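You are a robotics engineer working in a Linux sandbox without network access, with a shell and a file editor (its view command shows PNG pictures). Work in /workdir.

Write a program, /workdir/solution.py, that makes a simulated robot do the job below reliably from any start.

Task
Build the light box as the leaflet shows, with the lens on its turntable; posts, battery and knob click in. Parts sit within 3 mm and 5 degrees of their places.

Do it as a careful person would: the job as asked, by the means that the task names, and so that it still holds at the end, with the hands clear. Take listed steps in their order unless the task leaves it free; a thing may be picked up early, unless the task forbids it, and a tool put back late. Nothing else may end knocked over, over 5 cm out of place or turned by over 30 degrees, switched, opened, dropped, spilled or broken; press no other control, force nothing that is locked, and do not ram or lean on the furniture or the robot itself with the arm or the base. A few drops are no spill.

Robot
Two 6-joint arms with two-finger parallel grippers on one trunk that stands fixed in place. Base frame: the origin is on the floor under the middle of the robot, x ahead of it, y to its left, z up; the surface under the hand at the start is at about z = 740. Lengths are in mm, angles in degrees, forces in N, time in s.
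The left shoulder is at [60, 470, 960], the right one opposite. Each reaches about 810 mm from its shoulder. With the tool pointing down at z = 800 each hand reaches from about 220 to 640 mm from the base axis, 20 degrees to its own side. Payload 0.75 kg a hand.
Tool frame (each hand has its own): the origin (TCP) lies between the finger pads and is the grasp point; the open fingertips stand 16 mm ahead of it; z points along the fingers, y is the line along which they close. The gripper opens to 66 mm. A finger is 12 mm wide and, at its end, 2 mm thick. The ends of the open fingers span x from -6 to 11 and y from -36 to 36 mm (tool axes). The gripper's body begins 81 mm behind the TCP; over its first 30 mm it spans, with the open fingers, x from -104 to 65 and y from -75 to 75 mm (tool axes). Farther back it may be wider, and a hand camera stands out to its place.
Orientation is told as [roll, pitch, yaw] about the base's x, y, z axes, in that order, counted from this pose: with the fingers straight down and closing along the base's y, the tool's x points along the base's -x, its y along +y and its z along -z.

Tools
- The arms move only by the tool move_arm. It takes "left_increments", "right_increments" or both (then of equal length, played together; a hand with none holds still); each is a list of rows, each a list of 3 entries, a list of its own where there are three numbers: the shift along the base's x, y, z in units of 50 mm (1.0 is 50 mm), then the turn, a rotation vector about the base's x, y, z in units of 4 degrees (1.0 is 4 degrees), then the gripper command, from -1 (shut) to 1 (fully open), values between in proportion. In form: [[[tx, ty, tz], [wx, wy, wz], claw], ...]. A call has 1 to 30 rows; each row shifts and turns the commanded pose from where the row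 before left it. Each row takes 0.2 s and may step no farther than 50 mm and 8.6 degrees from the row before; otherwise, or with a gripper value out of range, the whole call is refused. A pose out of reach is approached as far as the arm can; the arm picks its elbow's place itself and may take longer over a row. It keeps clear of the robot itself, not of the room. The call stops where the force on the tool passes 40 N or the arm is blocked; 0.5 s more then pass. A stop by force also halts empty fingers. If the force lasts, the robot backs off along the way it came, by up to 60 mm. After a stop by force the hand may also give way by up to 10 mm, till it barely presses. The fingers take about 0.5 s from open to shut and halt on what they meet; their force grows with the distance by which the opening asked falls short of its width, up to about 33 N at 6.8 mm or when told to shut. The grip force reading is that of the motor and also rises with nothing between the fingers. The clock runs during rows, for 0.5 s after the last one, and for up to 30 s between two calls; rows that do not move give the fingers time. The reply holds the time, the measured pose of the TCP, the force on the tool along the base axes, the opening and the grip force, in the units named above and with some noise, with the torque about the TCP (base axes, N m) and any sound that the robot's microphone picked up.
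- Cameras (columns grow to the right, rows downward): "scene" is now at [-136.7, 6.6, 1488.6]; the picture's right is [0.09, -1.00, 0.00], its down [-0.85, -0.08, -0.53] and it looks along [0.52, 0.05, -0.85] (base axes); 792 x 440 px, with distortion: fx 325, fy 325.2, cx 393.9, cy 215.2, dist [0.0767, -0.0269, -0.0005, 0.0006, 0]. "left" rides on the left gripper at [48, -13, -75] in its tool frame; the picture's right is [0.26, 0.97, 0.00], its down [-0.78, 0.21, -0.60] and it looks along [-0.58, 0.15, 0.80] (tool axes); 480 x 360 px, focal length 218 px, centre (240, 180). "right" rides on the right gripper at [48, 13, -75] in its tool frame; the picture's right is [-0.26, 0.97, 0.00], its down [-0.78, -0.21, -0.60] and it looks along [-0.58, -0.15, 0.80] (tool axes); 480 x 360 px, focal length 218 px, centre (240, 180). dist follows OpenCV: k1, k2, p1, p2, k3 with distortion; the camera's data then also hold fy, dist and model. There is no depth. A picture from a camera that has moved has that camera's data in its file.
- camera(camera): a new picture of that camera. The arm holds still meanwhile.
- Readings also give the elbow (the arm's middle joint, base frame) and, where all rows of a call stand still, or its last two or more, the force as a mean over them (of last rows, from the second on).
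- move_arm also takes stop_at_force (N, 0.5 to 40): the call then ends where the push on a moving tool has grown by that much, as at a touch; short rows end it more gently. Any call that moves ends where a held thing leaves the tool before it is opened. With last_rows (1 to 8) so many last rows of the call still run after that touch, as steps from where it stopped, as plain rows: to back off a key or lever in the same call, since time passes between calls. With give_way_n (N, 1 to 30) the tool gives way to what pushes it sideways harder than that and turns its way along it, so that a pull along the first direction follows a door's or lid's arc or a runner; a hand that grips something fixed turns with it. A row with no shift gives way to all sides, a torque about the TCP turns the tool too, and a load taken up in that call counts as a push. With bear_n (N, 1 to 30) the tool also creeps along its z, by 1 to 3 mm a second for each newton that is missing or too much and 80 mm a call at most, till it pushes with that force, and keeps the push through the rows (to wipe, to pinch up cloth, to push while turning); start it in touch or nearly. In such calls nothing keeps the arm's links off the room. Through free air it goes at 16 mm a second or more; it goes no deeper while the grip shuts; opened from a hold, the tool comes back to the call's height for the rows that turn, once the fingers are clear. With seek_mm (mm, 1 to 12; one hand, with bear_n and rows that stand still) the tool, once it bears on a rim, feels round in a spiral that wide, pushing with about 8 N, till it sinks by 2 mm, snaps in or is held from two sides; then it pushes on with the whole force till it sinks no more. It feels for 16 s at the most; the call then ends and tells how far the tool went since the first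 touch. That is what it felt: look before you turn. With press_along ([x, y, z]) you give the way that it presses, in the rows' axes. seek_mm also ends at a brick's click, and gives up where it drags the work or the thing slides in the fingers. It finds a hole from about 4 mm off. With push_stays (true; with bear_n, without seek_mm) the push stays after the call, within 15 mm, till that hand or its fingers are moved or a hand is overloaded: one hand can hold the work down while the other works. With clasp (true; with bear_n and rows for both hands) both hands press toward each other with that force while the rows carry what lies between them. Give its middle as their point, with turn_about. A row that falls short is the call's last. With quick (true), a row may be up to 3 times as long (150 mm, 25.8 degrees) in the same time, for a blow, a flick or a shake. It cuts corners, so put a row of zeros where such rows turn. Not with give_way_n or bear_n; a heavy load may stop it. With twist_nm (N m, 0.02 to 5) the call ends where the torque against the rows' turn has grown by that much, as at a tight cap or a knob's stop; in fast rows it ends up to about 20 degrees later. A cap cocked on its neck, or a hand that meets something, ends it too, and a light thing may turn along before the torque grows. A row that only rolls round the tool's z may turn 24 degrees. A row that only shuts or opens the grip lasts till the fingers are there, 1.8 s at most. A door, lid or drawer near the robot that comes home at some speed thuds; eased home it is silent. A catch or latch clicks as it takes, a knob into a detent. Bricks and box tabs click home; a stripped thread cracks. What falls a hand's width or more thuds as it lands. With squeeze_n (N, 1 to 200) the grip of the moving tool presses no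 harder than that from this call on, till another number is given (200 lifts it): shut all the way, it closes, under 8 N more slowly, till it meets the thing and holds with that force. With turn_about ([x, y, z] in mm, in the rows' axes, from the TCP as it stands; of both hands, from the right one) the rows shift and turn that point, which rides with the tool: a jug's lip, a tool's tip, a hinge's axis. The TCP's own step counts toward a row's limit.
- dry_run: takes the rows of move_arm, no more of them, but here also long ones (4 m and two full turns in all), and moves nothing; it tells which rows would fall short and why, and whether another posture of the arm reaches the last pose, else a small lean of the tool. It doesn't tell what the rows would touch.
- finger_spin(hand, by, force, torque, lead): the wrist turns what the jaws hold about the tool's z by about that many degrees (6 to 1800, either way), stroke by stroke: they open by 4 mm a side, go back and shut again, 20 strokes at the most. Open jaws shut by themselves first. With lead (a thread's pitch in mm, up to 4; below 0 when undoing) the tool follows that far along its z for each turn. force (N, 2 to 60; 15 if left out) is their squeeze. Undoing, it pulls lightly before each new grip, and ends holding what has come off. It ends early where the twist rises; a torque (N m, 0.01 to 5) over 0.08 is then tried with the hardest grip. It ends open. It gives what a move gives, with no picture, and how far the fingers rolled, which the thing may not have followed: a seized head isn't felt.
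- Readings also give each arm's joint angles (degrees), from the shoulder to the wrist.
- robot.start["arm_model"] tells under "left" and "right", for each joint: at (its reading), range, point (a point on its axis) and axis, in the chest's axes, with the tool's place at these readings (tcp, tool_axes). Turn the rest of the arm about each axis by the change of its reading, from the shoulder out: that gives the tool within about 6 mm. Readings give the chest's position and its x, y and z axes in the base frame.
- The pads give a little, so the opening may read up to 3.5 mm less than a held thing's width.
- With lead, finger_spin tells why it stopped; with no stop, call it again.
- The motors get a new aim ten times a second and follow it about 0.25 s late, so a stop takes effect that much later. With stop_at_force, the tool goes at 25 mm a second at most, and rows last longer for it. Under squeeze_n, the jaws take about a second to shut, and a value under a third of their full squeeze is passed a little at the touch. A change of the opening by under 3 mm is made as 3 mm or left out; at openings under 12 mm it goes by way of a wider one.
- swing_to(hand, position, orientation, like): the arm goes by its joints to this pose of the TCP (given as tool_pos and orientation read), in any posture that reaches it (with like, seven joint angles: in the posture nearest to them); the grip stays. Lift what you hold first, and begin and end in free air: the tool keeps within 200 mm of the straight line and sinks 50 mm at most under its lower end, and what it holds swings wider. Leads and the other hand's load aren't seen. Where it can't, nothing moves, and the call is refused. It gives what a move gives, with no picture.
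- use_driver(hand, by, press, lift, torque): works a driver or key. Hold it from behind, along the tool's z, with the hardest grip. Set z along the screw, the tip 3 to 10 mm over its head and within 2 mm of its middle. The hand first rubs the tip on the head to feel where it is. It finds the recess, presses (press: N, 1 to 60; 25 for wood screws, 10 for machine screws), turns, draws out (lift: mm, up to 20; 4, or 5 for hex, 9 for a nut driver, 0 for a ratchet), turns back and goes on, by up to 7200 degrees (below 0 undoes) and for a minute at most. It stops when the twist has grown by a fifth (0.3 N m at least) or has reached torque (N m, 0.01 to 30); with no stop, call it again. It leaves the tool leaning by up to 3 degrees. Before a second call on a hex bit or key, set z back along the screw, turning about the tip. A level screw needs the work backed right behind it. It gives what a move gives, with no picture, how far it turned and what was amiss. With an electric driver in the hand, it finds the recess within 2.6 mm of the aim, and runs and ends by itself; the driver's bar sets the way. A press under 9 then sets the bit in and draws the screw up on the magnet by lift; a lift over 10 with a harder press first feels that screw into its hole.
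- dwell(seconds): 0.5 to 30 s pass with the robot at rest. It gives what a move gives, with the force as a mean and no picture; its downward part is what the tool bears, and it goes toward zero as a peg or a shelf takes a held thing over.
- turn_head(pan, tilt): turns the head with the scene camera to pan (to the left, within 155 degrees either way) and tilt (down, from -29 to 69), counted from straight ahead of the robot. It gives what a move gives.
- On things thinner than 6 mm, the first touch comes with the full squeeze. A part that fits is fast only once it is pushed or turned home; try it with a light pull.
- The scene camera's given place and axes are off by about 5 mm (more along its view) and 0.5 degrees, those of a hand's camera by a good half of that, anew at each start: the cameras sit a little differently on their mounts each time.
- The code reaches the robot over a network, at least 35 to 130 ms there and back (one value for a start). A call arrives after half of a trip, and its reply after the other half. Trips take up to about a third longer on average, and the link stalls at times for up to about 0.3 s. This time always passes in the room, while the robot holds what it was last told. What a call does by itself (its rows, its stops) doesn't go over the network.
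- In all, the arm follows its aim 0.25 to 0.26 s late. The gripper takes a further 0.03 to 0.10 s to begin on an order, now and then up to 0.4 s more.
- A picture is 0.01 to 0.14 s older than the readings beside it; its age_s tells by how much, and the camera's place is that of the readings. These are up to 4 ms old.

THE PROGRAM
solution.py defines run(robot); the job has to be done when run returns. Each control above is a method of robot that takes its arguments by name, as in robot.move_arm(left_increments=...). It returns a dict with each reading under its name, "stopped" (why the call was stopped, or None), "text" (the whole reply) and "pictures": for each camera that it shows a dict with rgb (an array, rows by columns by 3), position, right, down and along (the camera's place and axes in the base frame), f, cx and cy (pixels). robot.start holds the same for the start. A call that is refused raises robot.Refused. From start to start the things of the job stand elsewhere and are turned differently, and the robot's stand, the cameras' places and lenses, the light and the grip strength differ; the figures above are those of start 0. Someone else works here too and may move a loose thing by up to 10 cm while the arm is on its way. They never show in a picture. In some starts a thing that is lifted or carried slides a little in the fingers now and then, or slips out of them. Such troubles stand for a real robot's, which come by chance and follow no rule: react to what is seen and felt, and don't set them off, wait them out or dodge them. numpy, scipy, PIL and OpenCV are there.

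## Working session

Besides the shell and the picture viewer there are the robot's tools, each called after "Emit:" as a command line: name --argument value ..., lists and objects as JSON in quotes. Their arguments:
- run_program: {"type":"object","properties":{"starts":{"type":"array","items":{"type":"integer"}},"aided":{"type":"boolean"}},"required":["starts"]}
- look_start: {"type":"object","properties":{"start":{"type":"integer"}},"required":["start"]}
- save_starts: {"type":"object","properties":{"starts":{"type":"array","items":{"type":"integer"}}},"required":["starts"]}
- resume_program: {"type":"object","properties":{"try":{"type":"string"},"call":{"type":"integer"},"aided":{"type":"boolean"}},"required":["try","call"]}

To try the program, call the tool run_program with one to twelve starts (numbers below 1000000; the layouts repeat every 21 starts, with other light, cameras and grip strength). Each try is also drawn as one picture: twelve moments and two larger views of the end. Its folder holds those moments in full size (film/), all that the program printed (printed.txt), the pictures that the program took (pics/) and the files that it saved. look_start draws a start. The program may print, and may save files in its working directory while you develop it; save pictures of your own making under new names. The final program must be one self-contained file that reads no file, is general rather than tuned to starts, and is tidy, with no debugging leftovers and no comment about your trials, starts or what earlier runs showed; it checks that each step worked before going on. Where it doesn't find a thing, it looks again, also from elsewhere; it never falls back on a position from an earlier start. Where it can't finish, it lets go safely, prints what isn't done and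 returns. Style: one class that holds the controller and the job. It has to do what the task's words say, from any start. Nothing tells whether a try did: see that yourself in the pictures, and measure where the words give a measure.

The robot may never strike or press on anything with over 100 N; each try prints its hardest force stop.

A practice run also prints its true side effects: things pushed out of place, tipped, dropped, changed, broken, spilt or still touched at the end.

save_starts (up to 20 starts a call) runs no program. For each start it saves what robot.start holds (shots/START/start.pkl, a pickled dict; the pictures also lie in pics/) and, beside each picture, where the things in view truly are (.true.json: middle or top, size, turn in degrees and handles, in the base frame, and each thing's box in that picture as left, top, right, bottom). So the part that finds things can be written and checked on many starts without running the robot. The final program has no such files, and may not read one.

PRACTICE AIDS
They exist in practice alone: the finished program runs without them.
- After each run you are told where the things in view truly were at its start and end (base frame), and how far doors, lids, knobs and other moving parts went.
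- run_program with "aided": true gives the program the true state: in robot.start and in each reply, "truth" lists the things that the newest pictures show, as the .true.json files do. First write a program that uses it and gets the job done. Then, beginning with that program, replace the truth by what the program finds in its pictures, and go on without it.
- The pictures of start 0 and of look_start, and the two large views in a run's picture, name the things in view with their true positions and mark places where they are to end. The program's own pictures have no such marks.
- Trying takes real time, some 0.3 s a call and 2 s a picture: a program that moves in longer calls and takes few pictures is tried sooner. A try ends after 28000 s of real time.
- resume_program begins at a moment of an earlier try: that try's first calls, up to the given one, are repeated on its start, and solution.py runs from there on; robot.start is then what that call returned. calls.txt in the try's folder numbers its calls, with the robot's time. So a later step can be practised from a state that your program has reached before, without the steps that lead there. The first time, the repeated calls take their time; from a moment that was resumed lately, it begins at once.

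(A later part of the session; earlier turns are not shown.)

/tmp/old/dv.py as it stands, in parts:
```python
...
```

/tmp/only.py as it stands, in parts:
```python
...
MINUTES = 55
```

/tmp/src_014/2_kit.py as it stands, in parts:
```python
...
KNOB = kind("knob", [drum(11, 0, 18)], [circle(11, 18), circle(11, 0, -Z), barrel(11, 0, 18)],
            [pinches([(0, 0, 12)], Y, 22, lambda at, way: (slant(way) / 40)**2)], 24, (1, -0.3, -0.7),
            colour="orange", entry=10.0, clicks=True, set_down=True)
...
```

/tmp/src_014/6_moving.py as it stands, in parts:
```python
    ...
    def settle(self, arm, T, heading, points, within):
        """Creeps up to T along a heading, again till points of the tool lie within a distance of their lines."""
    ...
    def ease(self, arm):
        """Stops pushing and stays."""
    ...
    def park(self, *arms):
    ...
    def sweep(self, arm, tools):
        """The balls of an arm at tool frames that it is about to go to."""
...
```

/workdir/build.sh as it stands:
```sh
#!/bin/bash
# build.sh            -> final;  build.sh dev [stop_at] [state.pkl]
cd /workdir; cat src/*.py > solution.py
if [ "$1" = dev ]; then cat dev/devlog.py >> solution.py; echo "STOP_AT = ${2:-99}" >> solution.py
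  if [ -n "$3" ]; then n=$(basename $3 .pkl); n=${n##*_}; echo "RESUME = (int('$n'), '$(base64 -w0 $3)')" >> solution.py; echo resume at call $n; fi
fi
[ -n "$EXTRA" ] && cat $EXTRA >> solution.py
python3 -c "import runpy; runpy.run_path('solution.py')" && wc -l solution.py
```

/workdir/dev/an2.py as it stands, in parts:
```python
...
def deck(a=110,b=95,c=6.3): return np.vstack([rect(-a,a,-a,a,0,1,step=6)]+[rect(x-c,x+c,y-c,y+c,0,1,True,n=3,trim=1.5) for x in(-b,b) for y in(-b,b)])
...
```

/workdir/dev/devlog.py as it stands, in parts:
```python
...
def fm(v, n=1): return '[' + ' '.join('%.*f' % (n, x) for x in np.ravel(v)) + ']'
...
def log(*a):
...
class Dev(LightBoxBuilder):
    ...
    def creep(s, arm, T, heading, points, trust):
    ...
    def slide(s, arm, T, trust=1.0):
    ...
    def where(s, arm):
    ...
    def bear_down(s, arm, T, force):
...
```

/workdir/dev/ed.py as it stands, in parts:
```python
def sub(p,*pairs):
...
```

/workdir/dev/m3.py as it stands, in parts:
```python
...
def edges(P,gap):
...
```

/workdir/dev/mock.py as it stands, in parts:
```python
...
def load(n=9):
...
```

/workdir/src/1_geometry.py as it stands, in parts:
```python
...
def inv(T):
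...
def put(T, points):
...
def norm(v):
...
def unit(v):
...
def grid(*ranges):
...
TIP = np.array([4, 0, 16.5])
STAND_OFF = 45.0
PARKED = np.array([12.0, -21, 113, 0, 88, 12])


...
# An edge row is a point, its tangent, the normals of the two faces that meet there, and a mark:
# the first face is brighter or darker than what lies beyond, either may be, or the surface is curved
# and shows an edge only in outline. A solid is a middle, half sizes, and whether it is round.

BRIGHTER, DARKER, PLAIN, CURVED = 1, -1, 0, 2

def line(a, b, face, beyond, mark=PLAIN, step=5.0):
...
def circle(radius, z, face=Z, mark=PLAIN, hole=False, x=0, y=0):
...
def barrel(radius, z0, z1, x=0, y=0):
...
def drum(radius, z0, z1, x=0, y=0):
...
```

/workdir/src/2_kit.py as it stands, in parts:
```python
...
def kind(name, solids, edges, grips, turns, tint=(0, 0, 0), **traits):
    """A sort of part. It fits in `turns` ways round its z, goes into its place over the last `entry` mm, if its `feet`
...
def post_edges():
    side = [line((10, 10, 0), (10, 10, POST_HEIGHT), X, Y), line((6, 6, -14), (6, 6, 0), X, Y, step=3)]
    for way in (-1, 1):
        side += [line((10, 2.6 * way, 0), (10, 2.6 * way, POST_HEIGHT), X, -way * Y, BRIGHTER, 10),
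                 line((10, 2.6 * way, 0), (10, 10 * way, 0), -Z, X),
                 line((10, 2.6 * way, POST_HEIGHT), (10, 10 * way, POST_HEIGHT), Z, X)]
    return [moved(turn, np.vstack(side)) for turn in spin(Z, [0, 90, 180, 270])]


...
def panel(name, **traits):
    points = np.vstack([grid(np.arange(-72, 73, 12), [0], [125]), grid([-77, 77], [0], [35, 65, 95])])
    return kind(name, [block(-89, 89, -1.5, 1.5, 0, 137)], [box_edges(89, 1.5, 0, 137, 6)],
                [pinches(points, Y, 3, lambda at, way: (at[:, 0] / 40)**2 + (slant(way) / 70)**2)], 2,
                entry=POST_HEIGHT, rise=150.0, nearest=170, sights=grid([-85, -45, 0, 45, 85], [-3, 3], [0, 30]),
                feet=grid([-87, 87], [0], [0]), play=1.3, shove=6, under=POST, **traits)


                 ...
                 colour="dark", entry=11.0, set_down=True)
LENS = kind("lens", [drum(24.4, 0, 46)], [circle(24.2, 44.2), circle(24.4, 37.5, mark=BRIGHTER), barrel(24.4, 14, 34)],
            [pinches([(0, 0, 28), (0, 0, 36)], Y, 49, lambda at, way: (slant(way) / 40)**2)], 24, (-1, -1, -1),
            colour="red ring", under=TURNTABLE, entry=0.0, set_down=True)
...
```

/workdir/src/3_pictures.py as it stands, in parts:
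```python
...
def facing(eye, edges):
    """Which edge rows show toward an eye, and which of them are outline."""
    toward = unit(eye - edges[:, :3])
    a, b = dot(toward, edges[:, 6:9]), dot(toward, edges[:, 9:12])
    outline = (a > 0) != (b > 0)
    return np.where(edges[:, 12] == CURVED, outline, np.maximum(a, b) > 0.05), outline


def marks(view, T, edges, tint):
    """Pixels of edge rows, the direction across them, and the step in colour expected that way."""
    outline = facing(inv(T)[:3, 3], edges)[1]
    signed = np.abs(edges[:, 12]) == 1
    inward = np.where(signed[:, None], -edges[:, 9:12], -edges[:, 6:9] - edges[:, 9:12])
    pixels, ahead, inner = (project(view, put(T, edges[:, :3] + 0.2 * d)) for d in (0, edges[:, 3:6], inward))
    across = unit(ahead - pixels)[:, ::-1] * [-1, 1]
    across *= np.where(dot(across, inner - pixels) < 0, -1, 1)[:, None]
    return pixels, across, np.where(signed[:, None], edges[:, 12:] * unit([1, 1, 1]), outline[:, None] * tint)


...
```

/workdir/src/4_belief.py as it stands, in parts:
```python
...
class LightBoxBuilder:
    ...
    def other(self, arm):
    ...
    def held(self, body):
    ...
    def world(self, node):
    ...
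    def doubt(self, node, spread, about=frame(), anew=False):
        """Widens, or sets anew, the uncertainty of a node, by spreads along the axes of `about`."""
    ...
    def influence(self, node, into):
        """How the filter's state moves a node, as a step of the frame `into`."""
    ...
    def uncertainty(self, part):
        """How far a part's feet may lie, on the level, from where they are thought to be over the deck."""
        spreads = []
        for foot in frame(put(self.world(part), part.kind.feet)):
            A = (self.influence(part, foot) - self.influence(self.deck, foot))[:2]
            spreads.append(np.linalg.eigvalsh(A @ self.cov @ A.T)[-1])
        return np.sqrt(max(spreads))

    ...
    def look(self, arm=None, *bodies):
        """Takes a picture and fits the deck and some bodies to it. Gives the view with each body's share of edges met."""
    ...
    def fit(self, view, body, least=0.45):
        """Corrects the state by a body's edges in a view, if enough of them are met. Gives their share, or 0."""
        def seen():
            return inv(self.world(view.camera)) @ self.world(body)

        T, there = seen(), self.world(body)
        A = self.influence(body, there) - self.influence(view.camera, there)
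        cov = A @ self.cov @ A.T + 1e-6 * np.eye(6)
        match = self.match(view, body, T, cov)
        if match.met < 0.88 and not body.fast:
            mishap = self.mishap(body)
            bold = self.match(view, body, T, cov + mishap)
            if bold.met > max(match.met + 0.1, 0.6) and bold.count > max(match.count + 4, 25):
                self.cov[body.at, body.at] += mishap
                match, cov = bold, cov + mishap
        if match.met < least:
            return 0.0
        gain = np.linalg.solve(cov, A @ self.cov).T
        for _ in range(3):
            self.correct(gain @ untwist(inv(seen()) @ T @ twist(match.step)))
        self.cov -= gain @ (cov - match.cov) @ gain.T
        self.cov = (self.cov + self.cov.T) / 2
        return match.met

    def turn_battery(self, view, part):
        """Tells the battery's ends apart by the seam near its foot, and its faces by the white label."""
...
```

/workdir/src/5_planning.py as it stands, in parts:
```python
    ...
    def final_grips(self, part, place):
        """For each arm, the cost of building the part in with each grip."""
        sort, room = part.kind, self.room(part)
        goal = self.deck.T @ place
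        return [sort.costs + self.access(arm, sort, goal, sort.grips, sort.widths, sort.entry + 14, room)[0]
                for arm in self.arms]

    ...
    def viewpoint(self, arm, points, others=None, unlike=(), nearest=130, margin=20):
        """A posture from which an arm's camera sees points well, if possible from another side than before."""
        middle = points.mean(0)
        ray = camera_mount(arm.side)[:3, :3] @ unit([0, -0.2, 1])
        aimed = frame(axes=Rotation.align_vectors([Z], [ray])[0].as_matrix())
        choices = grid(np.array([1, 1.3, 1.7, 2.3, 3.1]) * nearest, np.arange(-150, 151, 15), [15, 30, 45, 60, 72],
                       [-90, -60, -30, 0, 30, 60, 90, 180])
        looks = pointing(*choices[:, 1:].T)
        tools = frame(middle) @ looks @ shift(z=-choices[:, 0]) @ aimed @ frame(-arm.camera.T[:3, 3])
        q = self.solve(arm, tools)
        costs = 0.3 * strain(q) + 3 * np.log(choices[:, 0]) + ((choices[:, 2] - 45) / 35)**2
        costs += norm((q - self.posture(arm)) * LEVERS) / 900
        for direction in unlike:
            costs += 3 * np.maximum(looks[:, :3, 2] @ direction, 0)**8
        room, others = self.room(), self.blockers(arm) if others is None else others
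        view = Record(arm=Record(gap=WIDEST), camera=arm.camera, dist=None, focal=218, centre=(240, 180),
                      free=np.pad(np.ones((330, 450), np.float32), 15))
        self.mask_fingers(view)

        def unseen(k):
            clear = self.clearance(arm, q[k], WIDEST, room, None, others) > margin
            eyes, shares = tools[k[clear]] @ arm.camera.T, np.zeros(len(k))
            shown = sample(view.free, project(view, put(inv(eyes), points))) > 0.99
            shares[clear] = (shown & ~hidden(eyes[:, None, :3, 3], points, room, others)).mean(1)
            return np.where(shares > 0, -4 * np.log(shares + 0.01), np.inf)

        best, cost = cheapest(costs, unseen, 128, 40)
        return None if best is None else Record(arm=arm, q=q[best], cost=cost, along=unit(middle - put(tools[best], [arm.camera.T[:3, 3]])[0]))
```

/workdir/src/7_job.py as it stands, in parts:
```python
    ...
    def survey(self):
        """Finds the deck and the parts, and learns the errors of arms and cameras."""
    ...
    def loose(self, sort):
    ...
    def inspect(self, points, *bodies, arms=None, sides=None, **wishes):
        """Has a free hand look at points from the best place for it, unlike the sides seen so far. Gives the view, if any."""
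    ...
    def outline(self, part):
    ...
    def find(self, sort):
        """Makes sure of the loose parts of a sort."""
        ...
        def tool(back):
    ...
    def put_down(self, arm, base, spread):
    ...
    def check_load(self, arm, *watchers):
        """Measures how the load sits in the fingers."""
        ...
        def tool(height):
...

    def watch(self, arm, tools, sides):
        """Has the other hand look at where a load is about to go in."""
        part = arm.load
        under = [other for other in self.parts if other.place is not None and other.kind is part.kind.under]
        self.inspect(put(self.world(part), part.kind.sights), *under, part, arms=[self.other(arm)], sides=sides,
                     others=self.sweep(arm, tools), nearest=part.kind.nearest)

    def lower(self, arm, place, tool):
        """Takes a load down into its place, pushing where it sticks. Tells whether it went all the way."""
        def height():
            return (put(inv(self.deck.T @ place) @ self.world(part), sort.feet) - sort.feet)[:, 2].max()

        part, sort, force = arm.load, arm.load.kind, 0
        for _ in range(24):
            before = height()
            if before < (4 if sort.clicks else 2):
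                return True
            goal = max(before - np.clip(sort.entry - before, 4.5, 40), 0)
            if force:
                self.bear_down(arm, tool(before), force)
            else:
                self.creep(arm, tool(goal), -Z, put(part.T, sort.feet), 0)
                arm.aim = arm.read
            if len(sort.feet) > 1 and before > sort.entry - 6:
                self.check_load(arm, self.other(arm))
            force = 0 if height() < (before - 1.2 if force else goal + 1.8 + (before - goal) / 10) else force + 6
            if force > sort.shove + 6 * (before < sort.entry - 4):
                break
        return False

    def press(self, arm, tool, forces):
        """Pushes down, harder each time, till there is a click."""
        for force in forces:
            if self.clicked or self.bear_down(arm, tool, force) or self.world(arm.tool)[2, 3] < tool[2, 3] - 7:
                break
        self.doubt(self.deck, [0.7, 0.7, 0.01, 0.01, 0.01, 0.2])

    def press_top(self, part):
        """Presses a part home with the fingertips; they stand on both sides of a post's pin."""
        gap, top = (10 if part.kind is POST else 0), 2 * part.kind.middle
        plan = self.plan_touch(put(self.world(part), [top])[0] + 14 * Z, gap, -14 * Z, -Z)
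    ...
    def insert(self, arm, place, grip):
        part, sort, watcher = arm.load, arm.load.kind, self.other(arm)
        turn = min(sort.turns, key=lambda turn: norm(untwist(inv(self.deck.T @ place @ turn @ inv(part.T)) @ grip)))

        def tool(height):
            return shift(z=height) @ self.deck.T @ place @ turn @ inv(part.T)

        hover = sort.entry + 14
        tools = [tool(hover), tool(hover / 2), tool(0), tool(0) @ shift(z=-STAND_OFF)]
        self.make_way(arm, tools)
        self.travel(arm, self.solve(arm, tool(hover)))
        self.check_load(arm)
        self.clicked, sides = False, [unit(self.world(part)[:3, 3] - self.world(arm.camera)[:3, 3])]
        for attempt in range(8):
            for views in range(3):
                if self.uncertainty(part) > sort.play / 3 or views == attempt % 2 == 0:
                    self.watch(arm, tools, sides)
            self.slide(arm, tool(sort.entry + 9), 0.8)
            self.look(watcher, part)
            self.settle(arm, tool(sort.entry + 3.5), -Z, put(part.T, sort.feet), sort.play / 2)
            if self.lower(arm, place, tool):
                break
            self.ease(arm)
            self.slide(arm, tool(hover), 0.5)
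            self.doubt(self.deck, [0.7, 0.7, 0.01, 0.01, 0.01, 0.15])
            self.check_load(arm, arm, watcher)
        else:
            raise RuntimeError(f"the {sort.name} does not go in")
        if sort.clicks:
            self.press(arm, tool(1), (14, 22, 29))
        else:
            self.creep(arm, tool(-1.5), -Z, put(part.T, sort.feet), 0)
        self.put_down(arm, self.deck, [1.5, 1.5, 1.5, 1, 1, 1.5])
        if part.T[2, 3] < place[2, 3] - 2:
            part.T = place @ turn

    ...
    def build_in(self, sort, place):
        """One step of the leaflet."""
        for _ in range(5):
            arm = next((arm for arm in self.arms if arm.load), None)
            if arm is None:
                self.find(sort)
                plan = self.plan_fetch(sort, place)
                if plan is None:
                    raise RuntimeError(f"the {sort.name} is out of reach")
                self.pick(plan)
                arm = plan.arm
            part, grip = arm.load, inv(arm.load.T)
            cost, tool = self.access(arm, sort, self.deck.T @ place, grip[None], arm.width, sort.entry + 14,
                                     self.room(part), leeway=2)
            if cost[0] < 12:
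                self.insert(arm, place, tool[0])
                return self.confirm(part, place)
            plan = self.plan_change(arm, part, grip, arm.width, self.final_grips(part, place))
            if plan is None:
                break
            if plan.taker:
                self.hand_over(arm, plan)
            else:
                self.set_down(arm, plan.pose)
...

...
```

```bash
cd /workdir; python3 tab.py $(seq 0 20) 2>/dev/null | cut -c1-260 | head -70; ls dev; cat dev/all.sh; ls shots/4 shots/4/pics
```

```text
0 deck 440,-15 y0 | knob(152,-112,y3) batt(162,139,y178) bar(60,-365,y0) bar(60,-310,y0) lens(-124,-358,y-4) rail(60,-255,y-90) rail(60,-205,y-90) turn(-124,-230,y-123)
1 deck 490,-15 y0 | knob(123,164,y41) batt(181,-150,y55) bar(39,-415,y13,T9) bar(60,-310,y0) lens(-135,-331,y-68) rail(60,-255,y-90) rail(60,-205,y-90) turn(-177,-107,y-176,T14)
2 deck 490,-65 y0 | knob(155,113,y-162) batt(154,17,y-18) bar(60,-365,y0) bar(74,-324,y179) lens(-125,-318,y-2) rail(60,-255,y-90) rail(60,-205,y-90) turn(-170,-205,y-148,T20)
3 deck 490,-115 y0 | knob(180,-112,y-121) batt(173,-39,y-6) bar(60,-365,y0) bar(100,-293,y-179) lens(-122,-330,y69) rail(60,-255,y-90) rail(60,-205,y-90) turn(-176,9,y-110,T15)
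4 deck 490,35 y0 | batt(151,1,y-170) bar(32,-311,y179) bar(120,-389,y-177) boar(20,0,y-90) lens(-94,-385,y37) rail(60,-205,y-90) rail(66,-242,y93) turn(-175,-149,y103,T15)
5 deck 440,35 y0 | knob(149,-16,y-51) batt(168,-118,y-110) bar(60,-310,y0) bar(78,-388,y19) lens(-125,-391,y-56) rail(60,-255,y-90) rail(60,-205,y-90) turn(-143,-266,y139)
6 deck 490,-115 y0 | knob(184,35,y26) batt(64,150,y82) bar(60,-365,y0) bar(109,-319,y-3) lens(-132,-311,y2) rail(60,-255,y-90) rail(60,-205,y-90) turn(-166,-230,y-148,T26)
7 deck 540,-15 y0 | knob(164,166,y-156) batt(154,-144,y137) bar(60,-365,y0) bar(60,-310,y0) lens(-130,-346,y75) rail(60,-205,y-90) rail(76,-255,y99) turn(-137,-248,y62)
8 deck 440,-115 y0 | knob(193,224,y-116) batt(145,-40,y-106) bar(60,-310,y0) bar(72,-368,y-1) boar(20,0,y-90) lens(-96,-364,y72) rail(60,-255,y-90) rail(60,-205,y-90) turn(-138,-218,y-37)
9 deck 490,-65 y0 | knob(179,256,y117) batt(77,155,y178) bar(-4,-415,y-33) bar(60,-310,y0) lens(-105,-285,y0) rail(60,-255,y-90) rail(60,-205,y-90) turn(-177,-143,y-89,T14)
10 deck 540,-65 y0 | batt(169,-103,y-156) bar(60,-365,y0) bar(60,-310,y0) boar(20,0,y-90) lens(-93,-276,y150) rail(60,-255,y-90) rail(60,-205,y-90) turn(-139,-376,y155)
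11 deck 490,-65 y0 | knob(217,-237,y-64) batt(155,-64,y6) bar(60,-365,y0) bar(60,-310,y0) lens(-105,-300,y-90) rail(60,-255,y-90) rail(60,-205,y-90) turn(-167,-180,y173,T23)
12 deck 440,-115 y0 | knob(190,-134,y-101) batt(180,-30,y-108) bar(60,-365,y0) bar(60,-310,y0) lens(-108,-378,y-64) rail(60,-205,y-90) rail(65,-421,y96) turn(-151,-219,y-42)
13 deck 490,-65 y0 | knob(70,154,y-167) batt(164,102,y-87) bar(-79,-396,y7) bar(60,-310,y0) lens(-105,-300,y-90) rail(60,-255,y-90) rail(60,-205,y-90) turn(-169,-151,y-98,T20)
14 deck 540,-15 y0 | knob(83,137,y-112) batt(150,105,y173) bar(60,-365,y0) bar(60,-310,y0) lens(-105,-300,y-90) rail(60,-205,y-90) rail(87,-263,y-84) turn(-176,-8,y64,T15)
15 deck 490,-65 y0 | knob(135,146,y-180) batt(168,-131,y122) bar(60,-365,y0) bar(60,-310,y0) lens(-109,-387,y173) rail(60,-255,y-90) rail(60,-205,y-90) turn(-173,-42,y-163,T17)
16 deck 540,-15 y0 | knob(147,107,y-148) batt(157,-117,y90) bar(60,-310,y0) bar(102,-387,y-23) lens(-123,-310,y118) rail(60,-255,y-90) rail(60,-205,y-90) turn(-178,-56,y-167,T14)
17 deck 440,-165 y0 | knob(104,153,y-97) batt(154,-111,y13) bar(-77,-394,y172) bar(60,-310,y0) lens(-105,-300,y-90) rail(60,-255,y-90) rail(60,-205,y-90) turn(-105,-215,y-90)
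18 deck 440,-15 y0 | knob(140,-6,y165) batt(166,140,y-107) bar(60,-310,y0) bar(111,-361,y-2) lens(-109,-371,y41) rail(60,-255,y-90) rail(60,-205,y-90) turn(-153,-267,y-45)
19 deck 540,-65 y0 | batt(163,-147,y156) bar(60,-365,y0) bar(60,-310,y0) boar(20,0,y-90) lens(-91,-395,y-1) rail(60,-255,y-90) rail(60,-205,y-90) turn(-172,-259,y86,T17)
20 deck 490,-165 y0 | knob(211,-228,y42,T26) batt(138,128,y-154) bar(60,-365,y0) bar(60,-310,y0) lens(-95,-373,y-149) rail(60,-255,y-90) rail(147,-119,y-180) turn(-170,-133,y131,T19)
all.sh
an1.py
an2.py
an3.py
an4.py
an5.py
an6.py
an7.py
b1.py
base.py
core0.py
cr1.py
cr2.py
cr3.py
cr4.py
cr5.py
cr6.py
cr7.py
crop.py
crop2.py
crop3.py
det.py
devlog.py
dump.py
dv.py
e1.py
e2.py
e3.py
e4.py
ed.py
eng.py
find.py
lay.py
m1.py
m2.py
m3.py
m4.py
m5.py
mock.py
model.py
mv.py
only.py
ortho.py
ovs.py
plan1.py
plan2.py
plan3.py
plan4.py
r1.py
r2.py
sim.py
t1.py
t2.py
t3.py
t4.py
t5.py
t6.py
x1.py
x2.py
x3.py
#!/bin/bash
# all.sh [layouts]: mock on two cores
export OMP_NUM_THREADS=1 OPENBLAS_NUM_THREADS=1; L=(${@:-$(seq 0 20)}); h=$(( (${#L[@]}+1)/2 ))
python3 sim.py ${L[@]:0:h} > /tmp/a.txt 2>&1 & python3 sim.py ${L[@]:h} > /tmp/b.txt 2>&1; wait
cat /tmp/a.txt /tmp/b.txt | sed -E 's/## TROUBLE//g; s/The light box is built/OK/; s/## GAVE UP step/XX/g' | cut -c1-${W:-260}
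shots/4:
pics
start.pkl

shots/4/pics:
000_left.json
000_left.png
000_left.true.json
000_right.json
000_right.png
000_right.true.json
000_scene.json
000_scene.png
000_scene.true.json
```

View /workdir/start0/pics/000_scene.png

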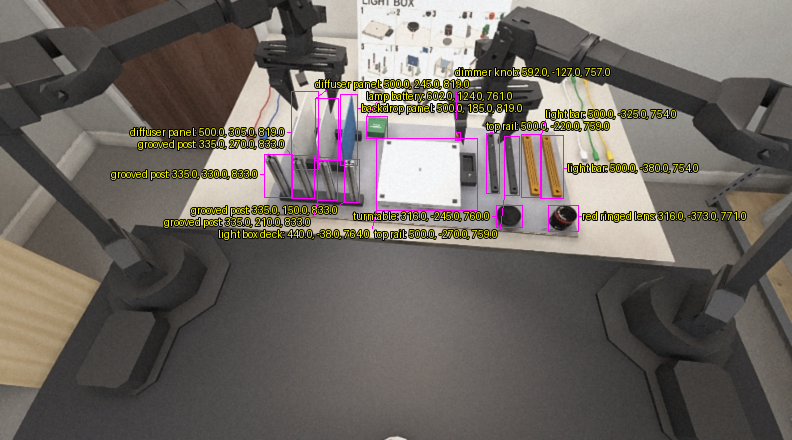

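```bash
cd /workdir/dev; cat ed.py; cat sim.py | head -150; cat only.py
```

```text
def sub(p,*pairs):
    p='/workdir/src/'+[f for f in __import__('os').listdir('/workdir/src') if f.startswith(str(p))][0] if isinstance(p,int) else p
    s=open(p).read()
    for a,b in pairs:
        if isinstance(a,tuple):
            assert s.count(a[0])==1,(p,a,s.count(a[0])); i=s.index(a[0]); j=s.index(a[1],i+1) if a[1] else len(s); s=s[:i]+b+s[j:]
        else:
            assert s.count(a)==1,(p,a,s.count(a)); s=s.replace(a,b)
    open(p,'w').write(s)
"""kinematic dry run of the whole job: sim.py layouts..."""
from dv import *
import dv, mock
K={'turntable':TURNTABLE,'red ringed lens':LENS,'dimmer knob':KNOB,'lamp battery':BATTERY,'top rail':RAIL,'light bar':BAR}
class Fake:
    class Refused(Exception): pass
    def __init__(s,n):
        s.start=pickle.load(open(f'/workdir/shots/{n}/start.pkl','rb')); s.n=0; s.t=0; s.truth=None; s.reply=dict(s.start); s.b=None
    def turn_head(s,**k): pass
    def move_arm(s,**k):
        (name,rows),=k.items(); name=name.split('_')[0]; arm=[a for a in s.b.arms if a.name==name][0]
        assert len(rows)<=30
        for by,turn,claw in rows: assert norm(np.array(by))<=1 and norm(np.array(turn))*4<=8.6,(by,turn)
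        s.n+=1; s.t+=.2*len(rows)+.6; s.pending=arm,claw
        return dict(s.reply,stopped=None)
class Sim(Dev):
    def take_readings(s,reply):
        if not hasattr(s.robot,'pending'): return super().take_readings(reply)
    def send(s,arm,orders):
        if sys._getframe(1).f_code.co_name=='bear_down': s.clicked=True
        LightBoxBuilder.send(s,arm,orders); arm.read=arm.aim.copy(); arm.gap=max((arm.claw+1)*33,arm.width-.6 if arm.claw==-1 and sys._getframe(3).f_code.co_name!='bring_tips' else 0)
    def find_deck(s): s.board.T=s.deck.T=shift(*DECK[s.n%21],768)
    def take_picture(s,arm=None): s.robot.t+=.1; s.robot.pics+=1; return Record(arm=arm)
    def mask_fingers(s,view):
        if hasattr(view,'free'): super().mask_fingers(view)
    def fit(s,view,body,*a): s.cov[body.at]*=.2; s.cov[:,body.at]*=.2; return .9
    def uncertainty(s,part): return .4
    def turn_battery(s,v,p): pass
    def forget(s,part): super().forget(part); s.hid.append(part)
    def spot(s,view,sort,spots=WORK_AREA):
        c=[p for p in s.hid if p.kind is sort and norm(spots-put(p.T,[sort.middle])[0,:2]).min()<5]
        if not c: return None
        s.hid=[p for p in s.hid if p is not c[0]]; return s.new_part(sort,c[0].T,FIXED)
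def go(n):
    r=Fake(n); r.pics=0; b=Sim(r); r.b=b; b.n=n; b.hid=[]; lines=[]
    dv.log=lambda *a: lines.append('%4d %5.0f '%(r.n,r.t)+' '*DEPTH[0]+' '.join(map(str,a))); dv.print=dv.log
    for t in mock.truths(n):
        k=K.get(t['name'])
        if k:
            T=shift(t['centre'][0]-DECK[n%21][0],t['centre'][1]-DECK[n%21][1],0)@spin(Z,t['yaw']+(90 if k is RAIL else -90 if k is BATTERY else 0))@k.rests[0]@frame(-k.middle)
            b.hid.append(Record(kind=k,T=settled(k,T,lambda p:top_of(BOARD_SOLIDS,p))[0]))
    if not any(p.kind is KNOB for p in b.hid): b.hid.append(Record(kind=KNOB,T=shift(150,-30,-20)))
    t=time.time()
    try: b.build()
    except Exception: lines.append('EXC '+traceback.format_exc())
    open(f'/tmp/sim{n}.txt','w').write('\n'.join(lines)+'\n')
    import re
    o=''
    for l in lines:
        w=l.split()
        if '=====' in l: o+=' |'+w[3]
        elif '> pick' in l: o+=' '+w[4][4:].split('.')[0]
        elif '> insert' in l: o+=w[4][0]
        elif '> hand_over' in l: o+='H'
        elif '> set_down' in l: o+='S'
        elif ' shove' in l: o+='~'
        elif '##' in l or 'EXC' in l: o+=' '+l[10:].strip()[-400:]
    sys.stdout.write(f'{n} t{r.t:.0f} calls{r.n} pics{r.pics} cpu{time.time()-t:.0f}{o} {lines[-1][10:40]}\n'); sys.stdout.flush()
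if __name__=='__main__':
    for a in sys.argv[1:]: go(int(a))
# only.py start=steps ... -> /tmp/only.py
import sys,pickle
d={tuple(pickle.load(open(f'/workdir/shots/{a.split("=")[0]}/start.pkl','rb'))['left_tool_pos']):[int(c,16) for c in a.split('=')[1]] for a in sys.argv[1:]}
open('/tmp/only.py','w').write('ONLY = %r\n'%d)
```

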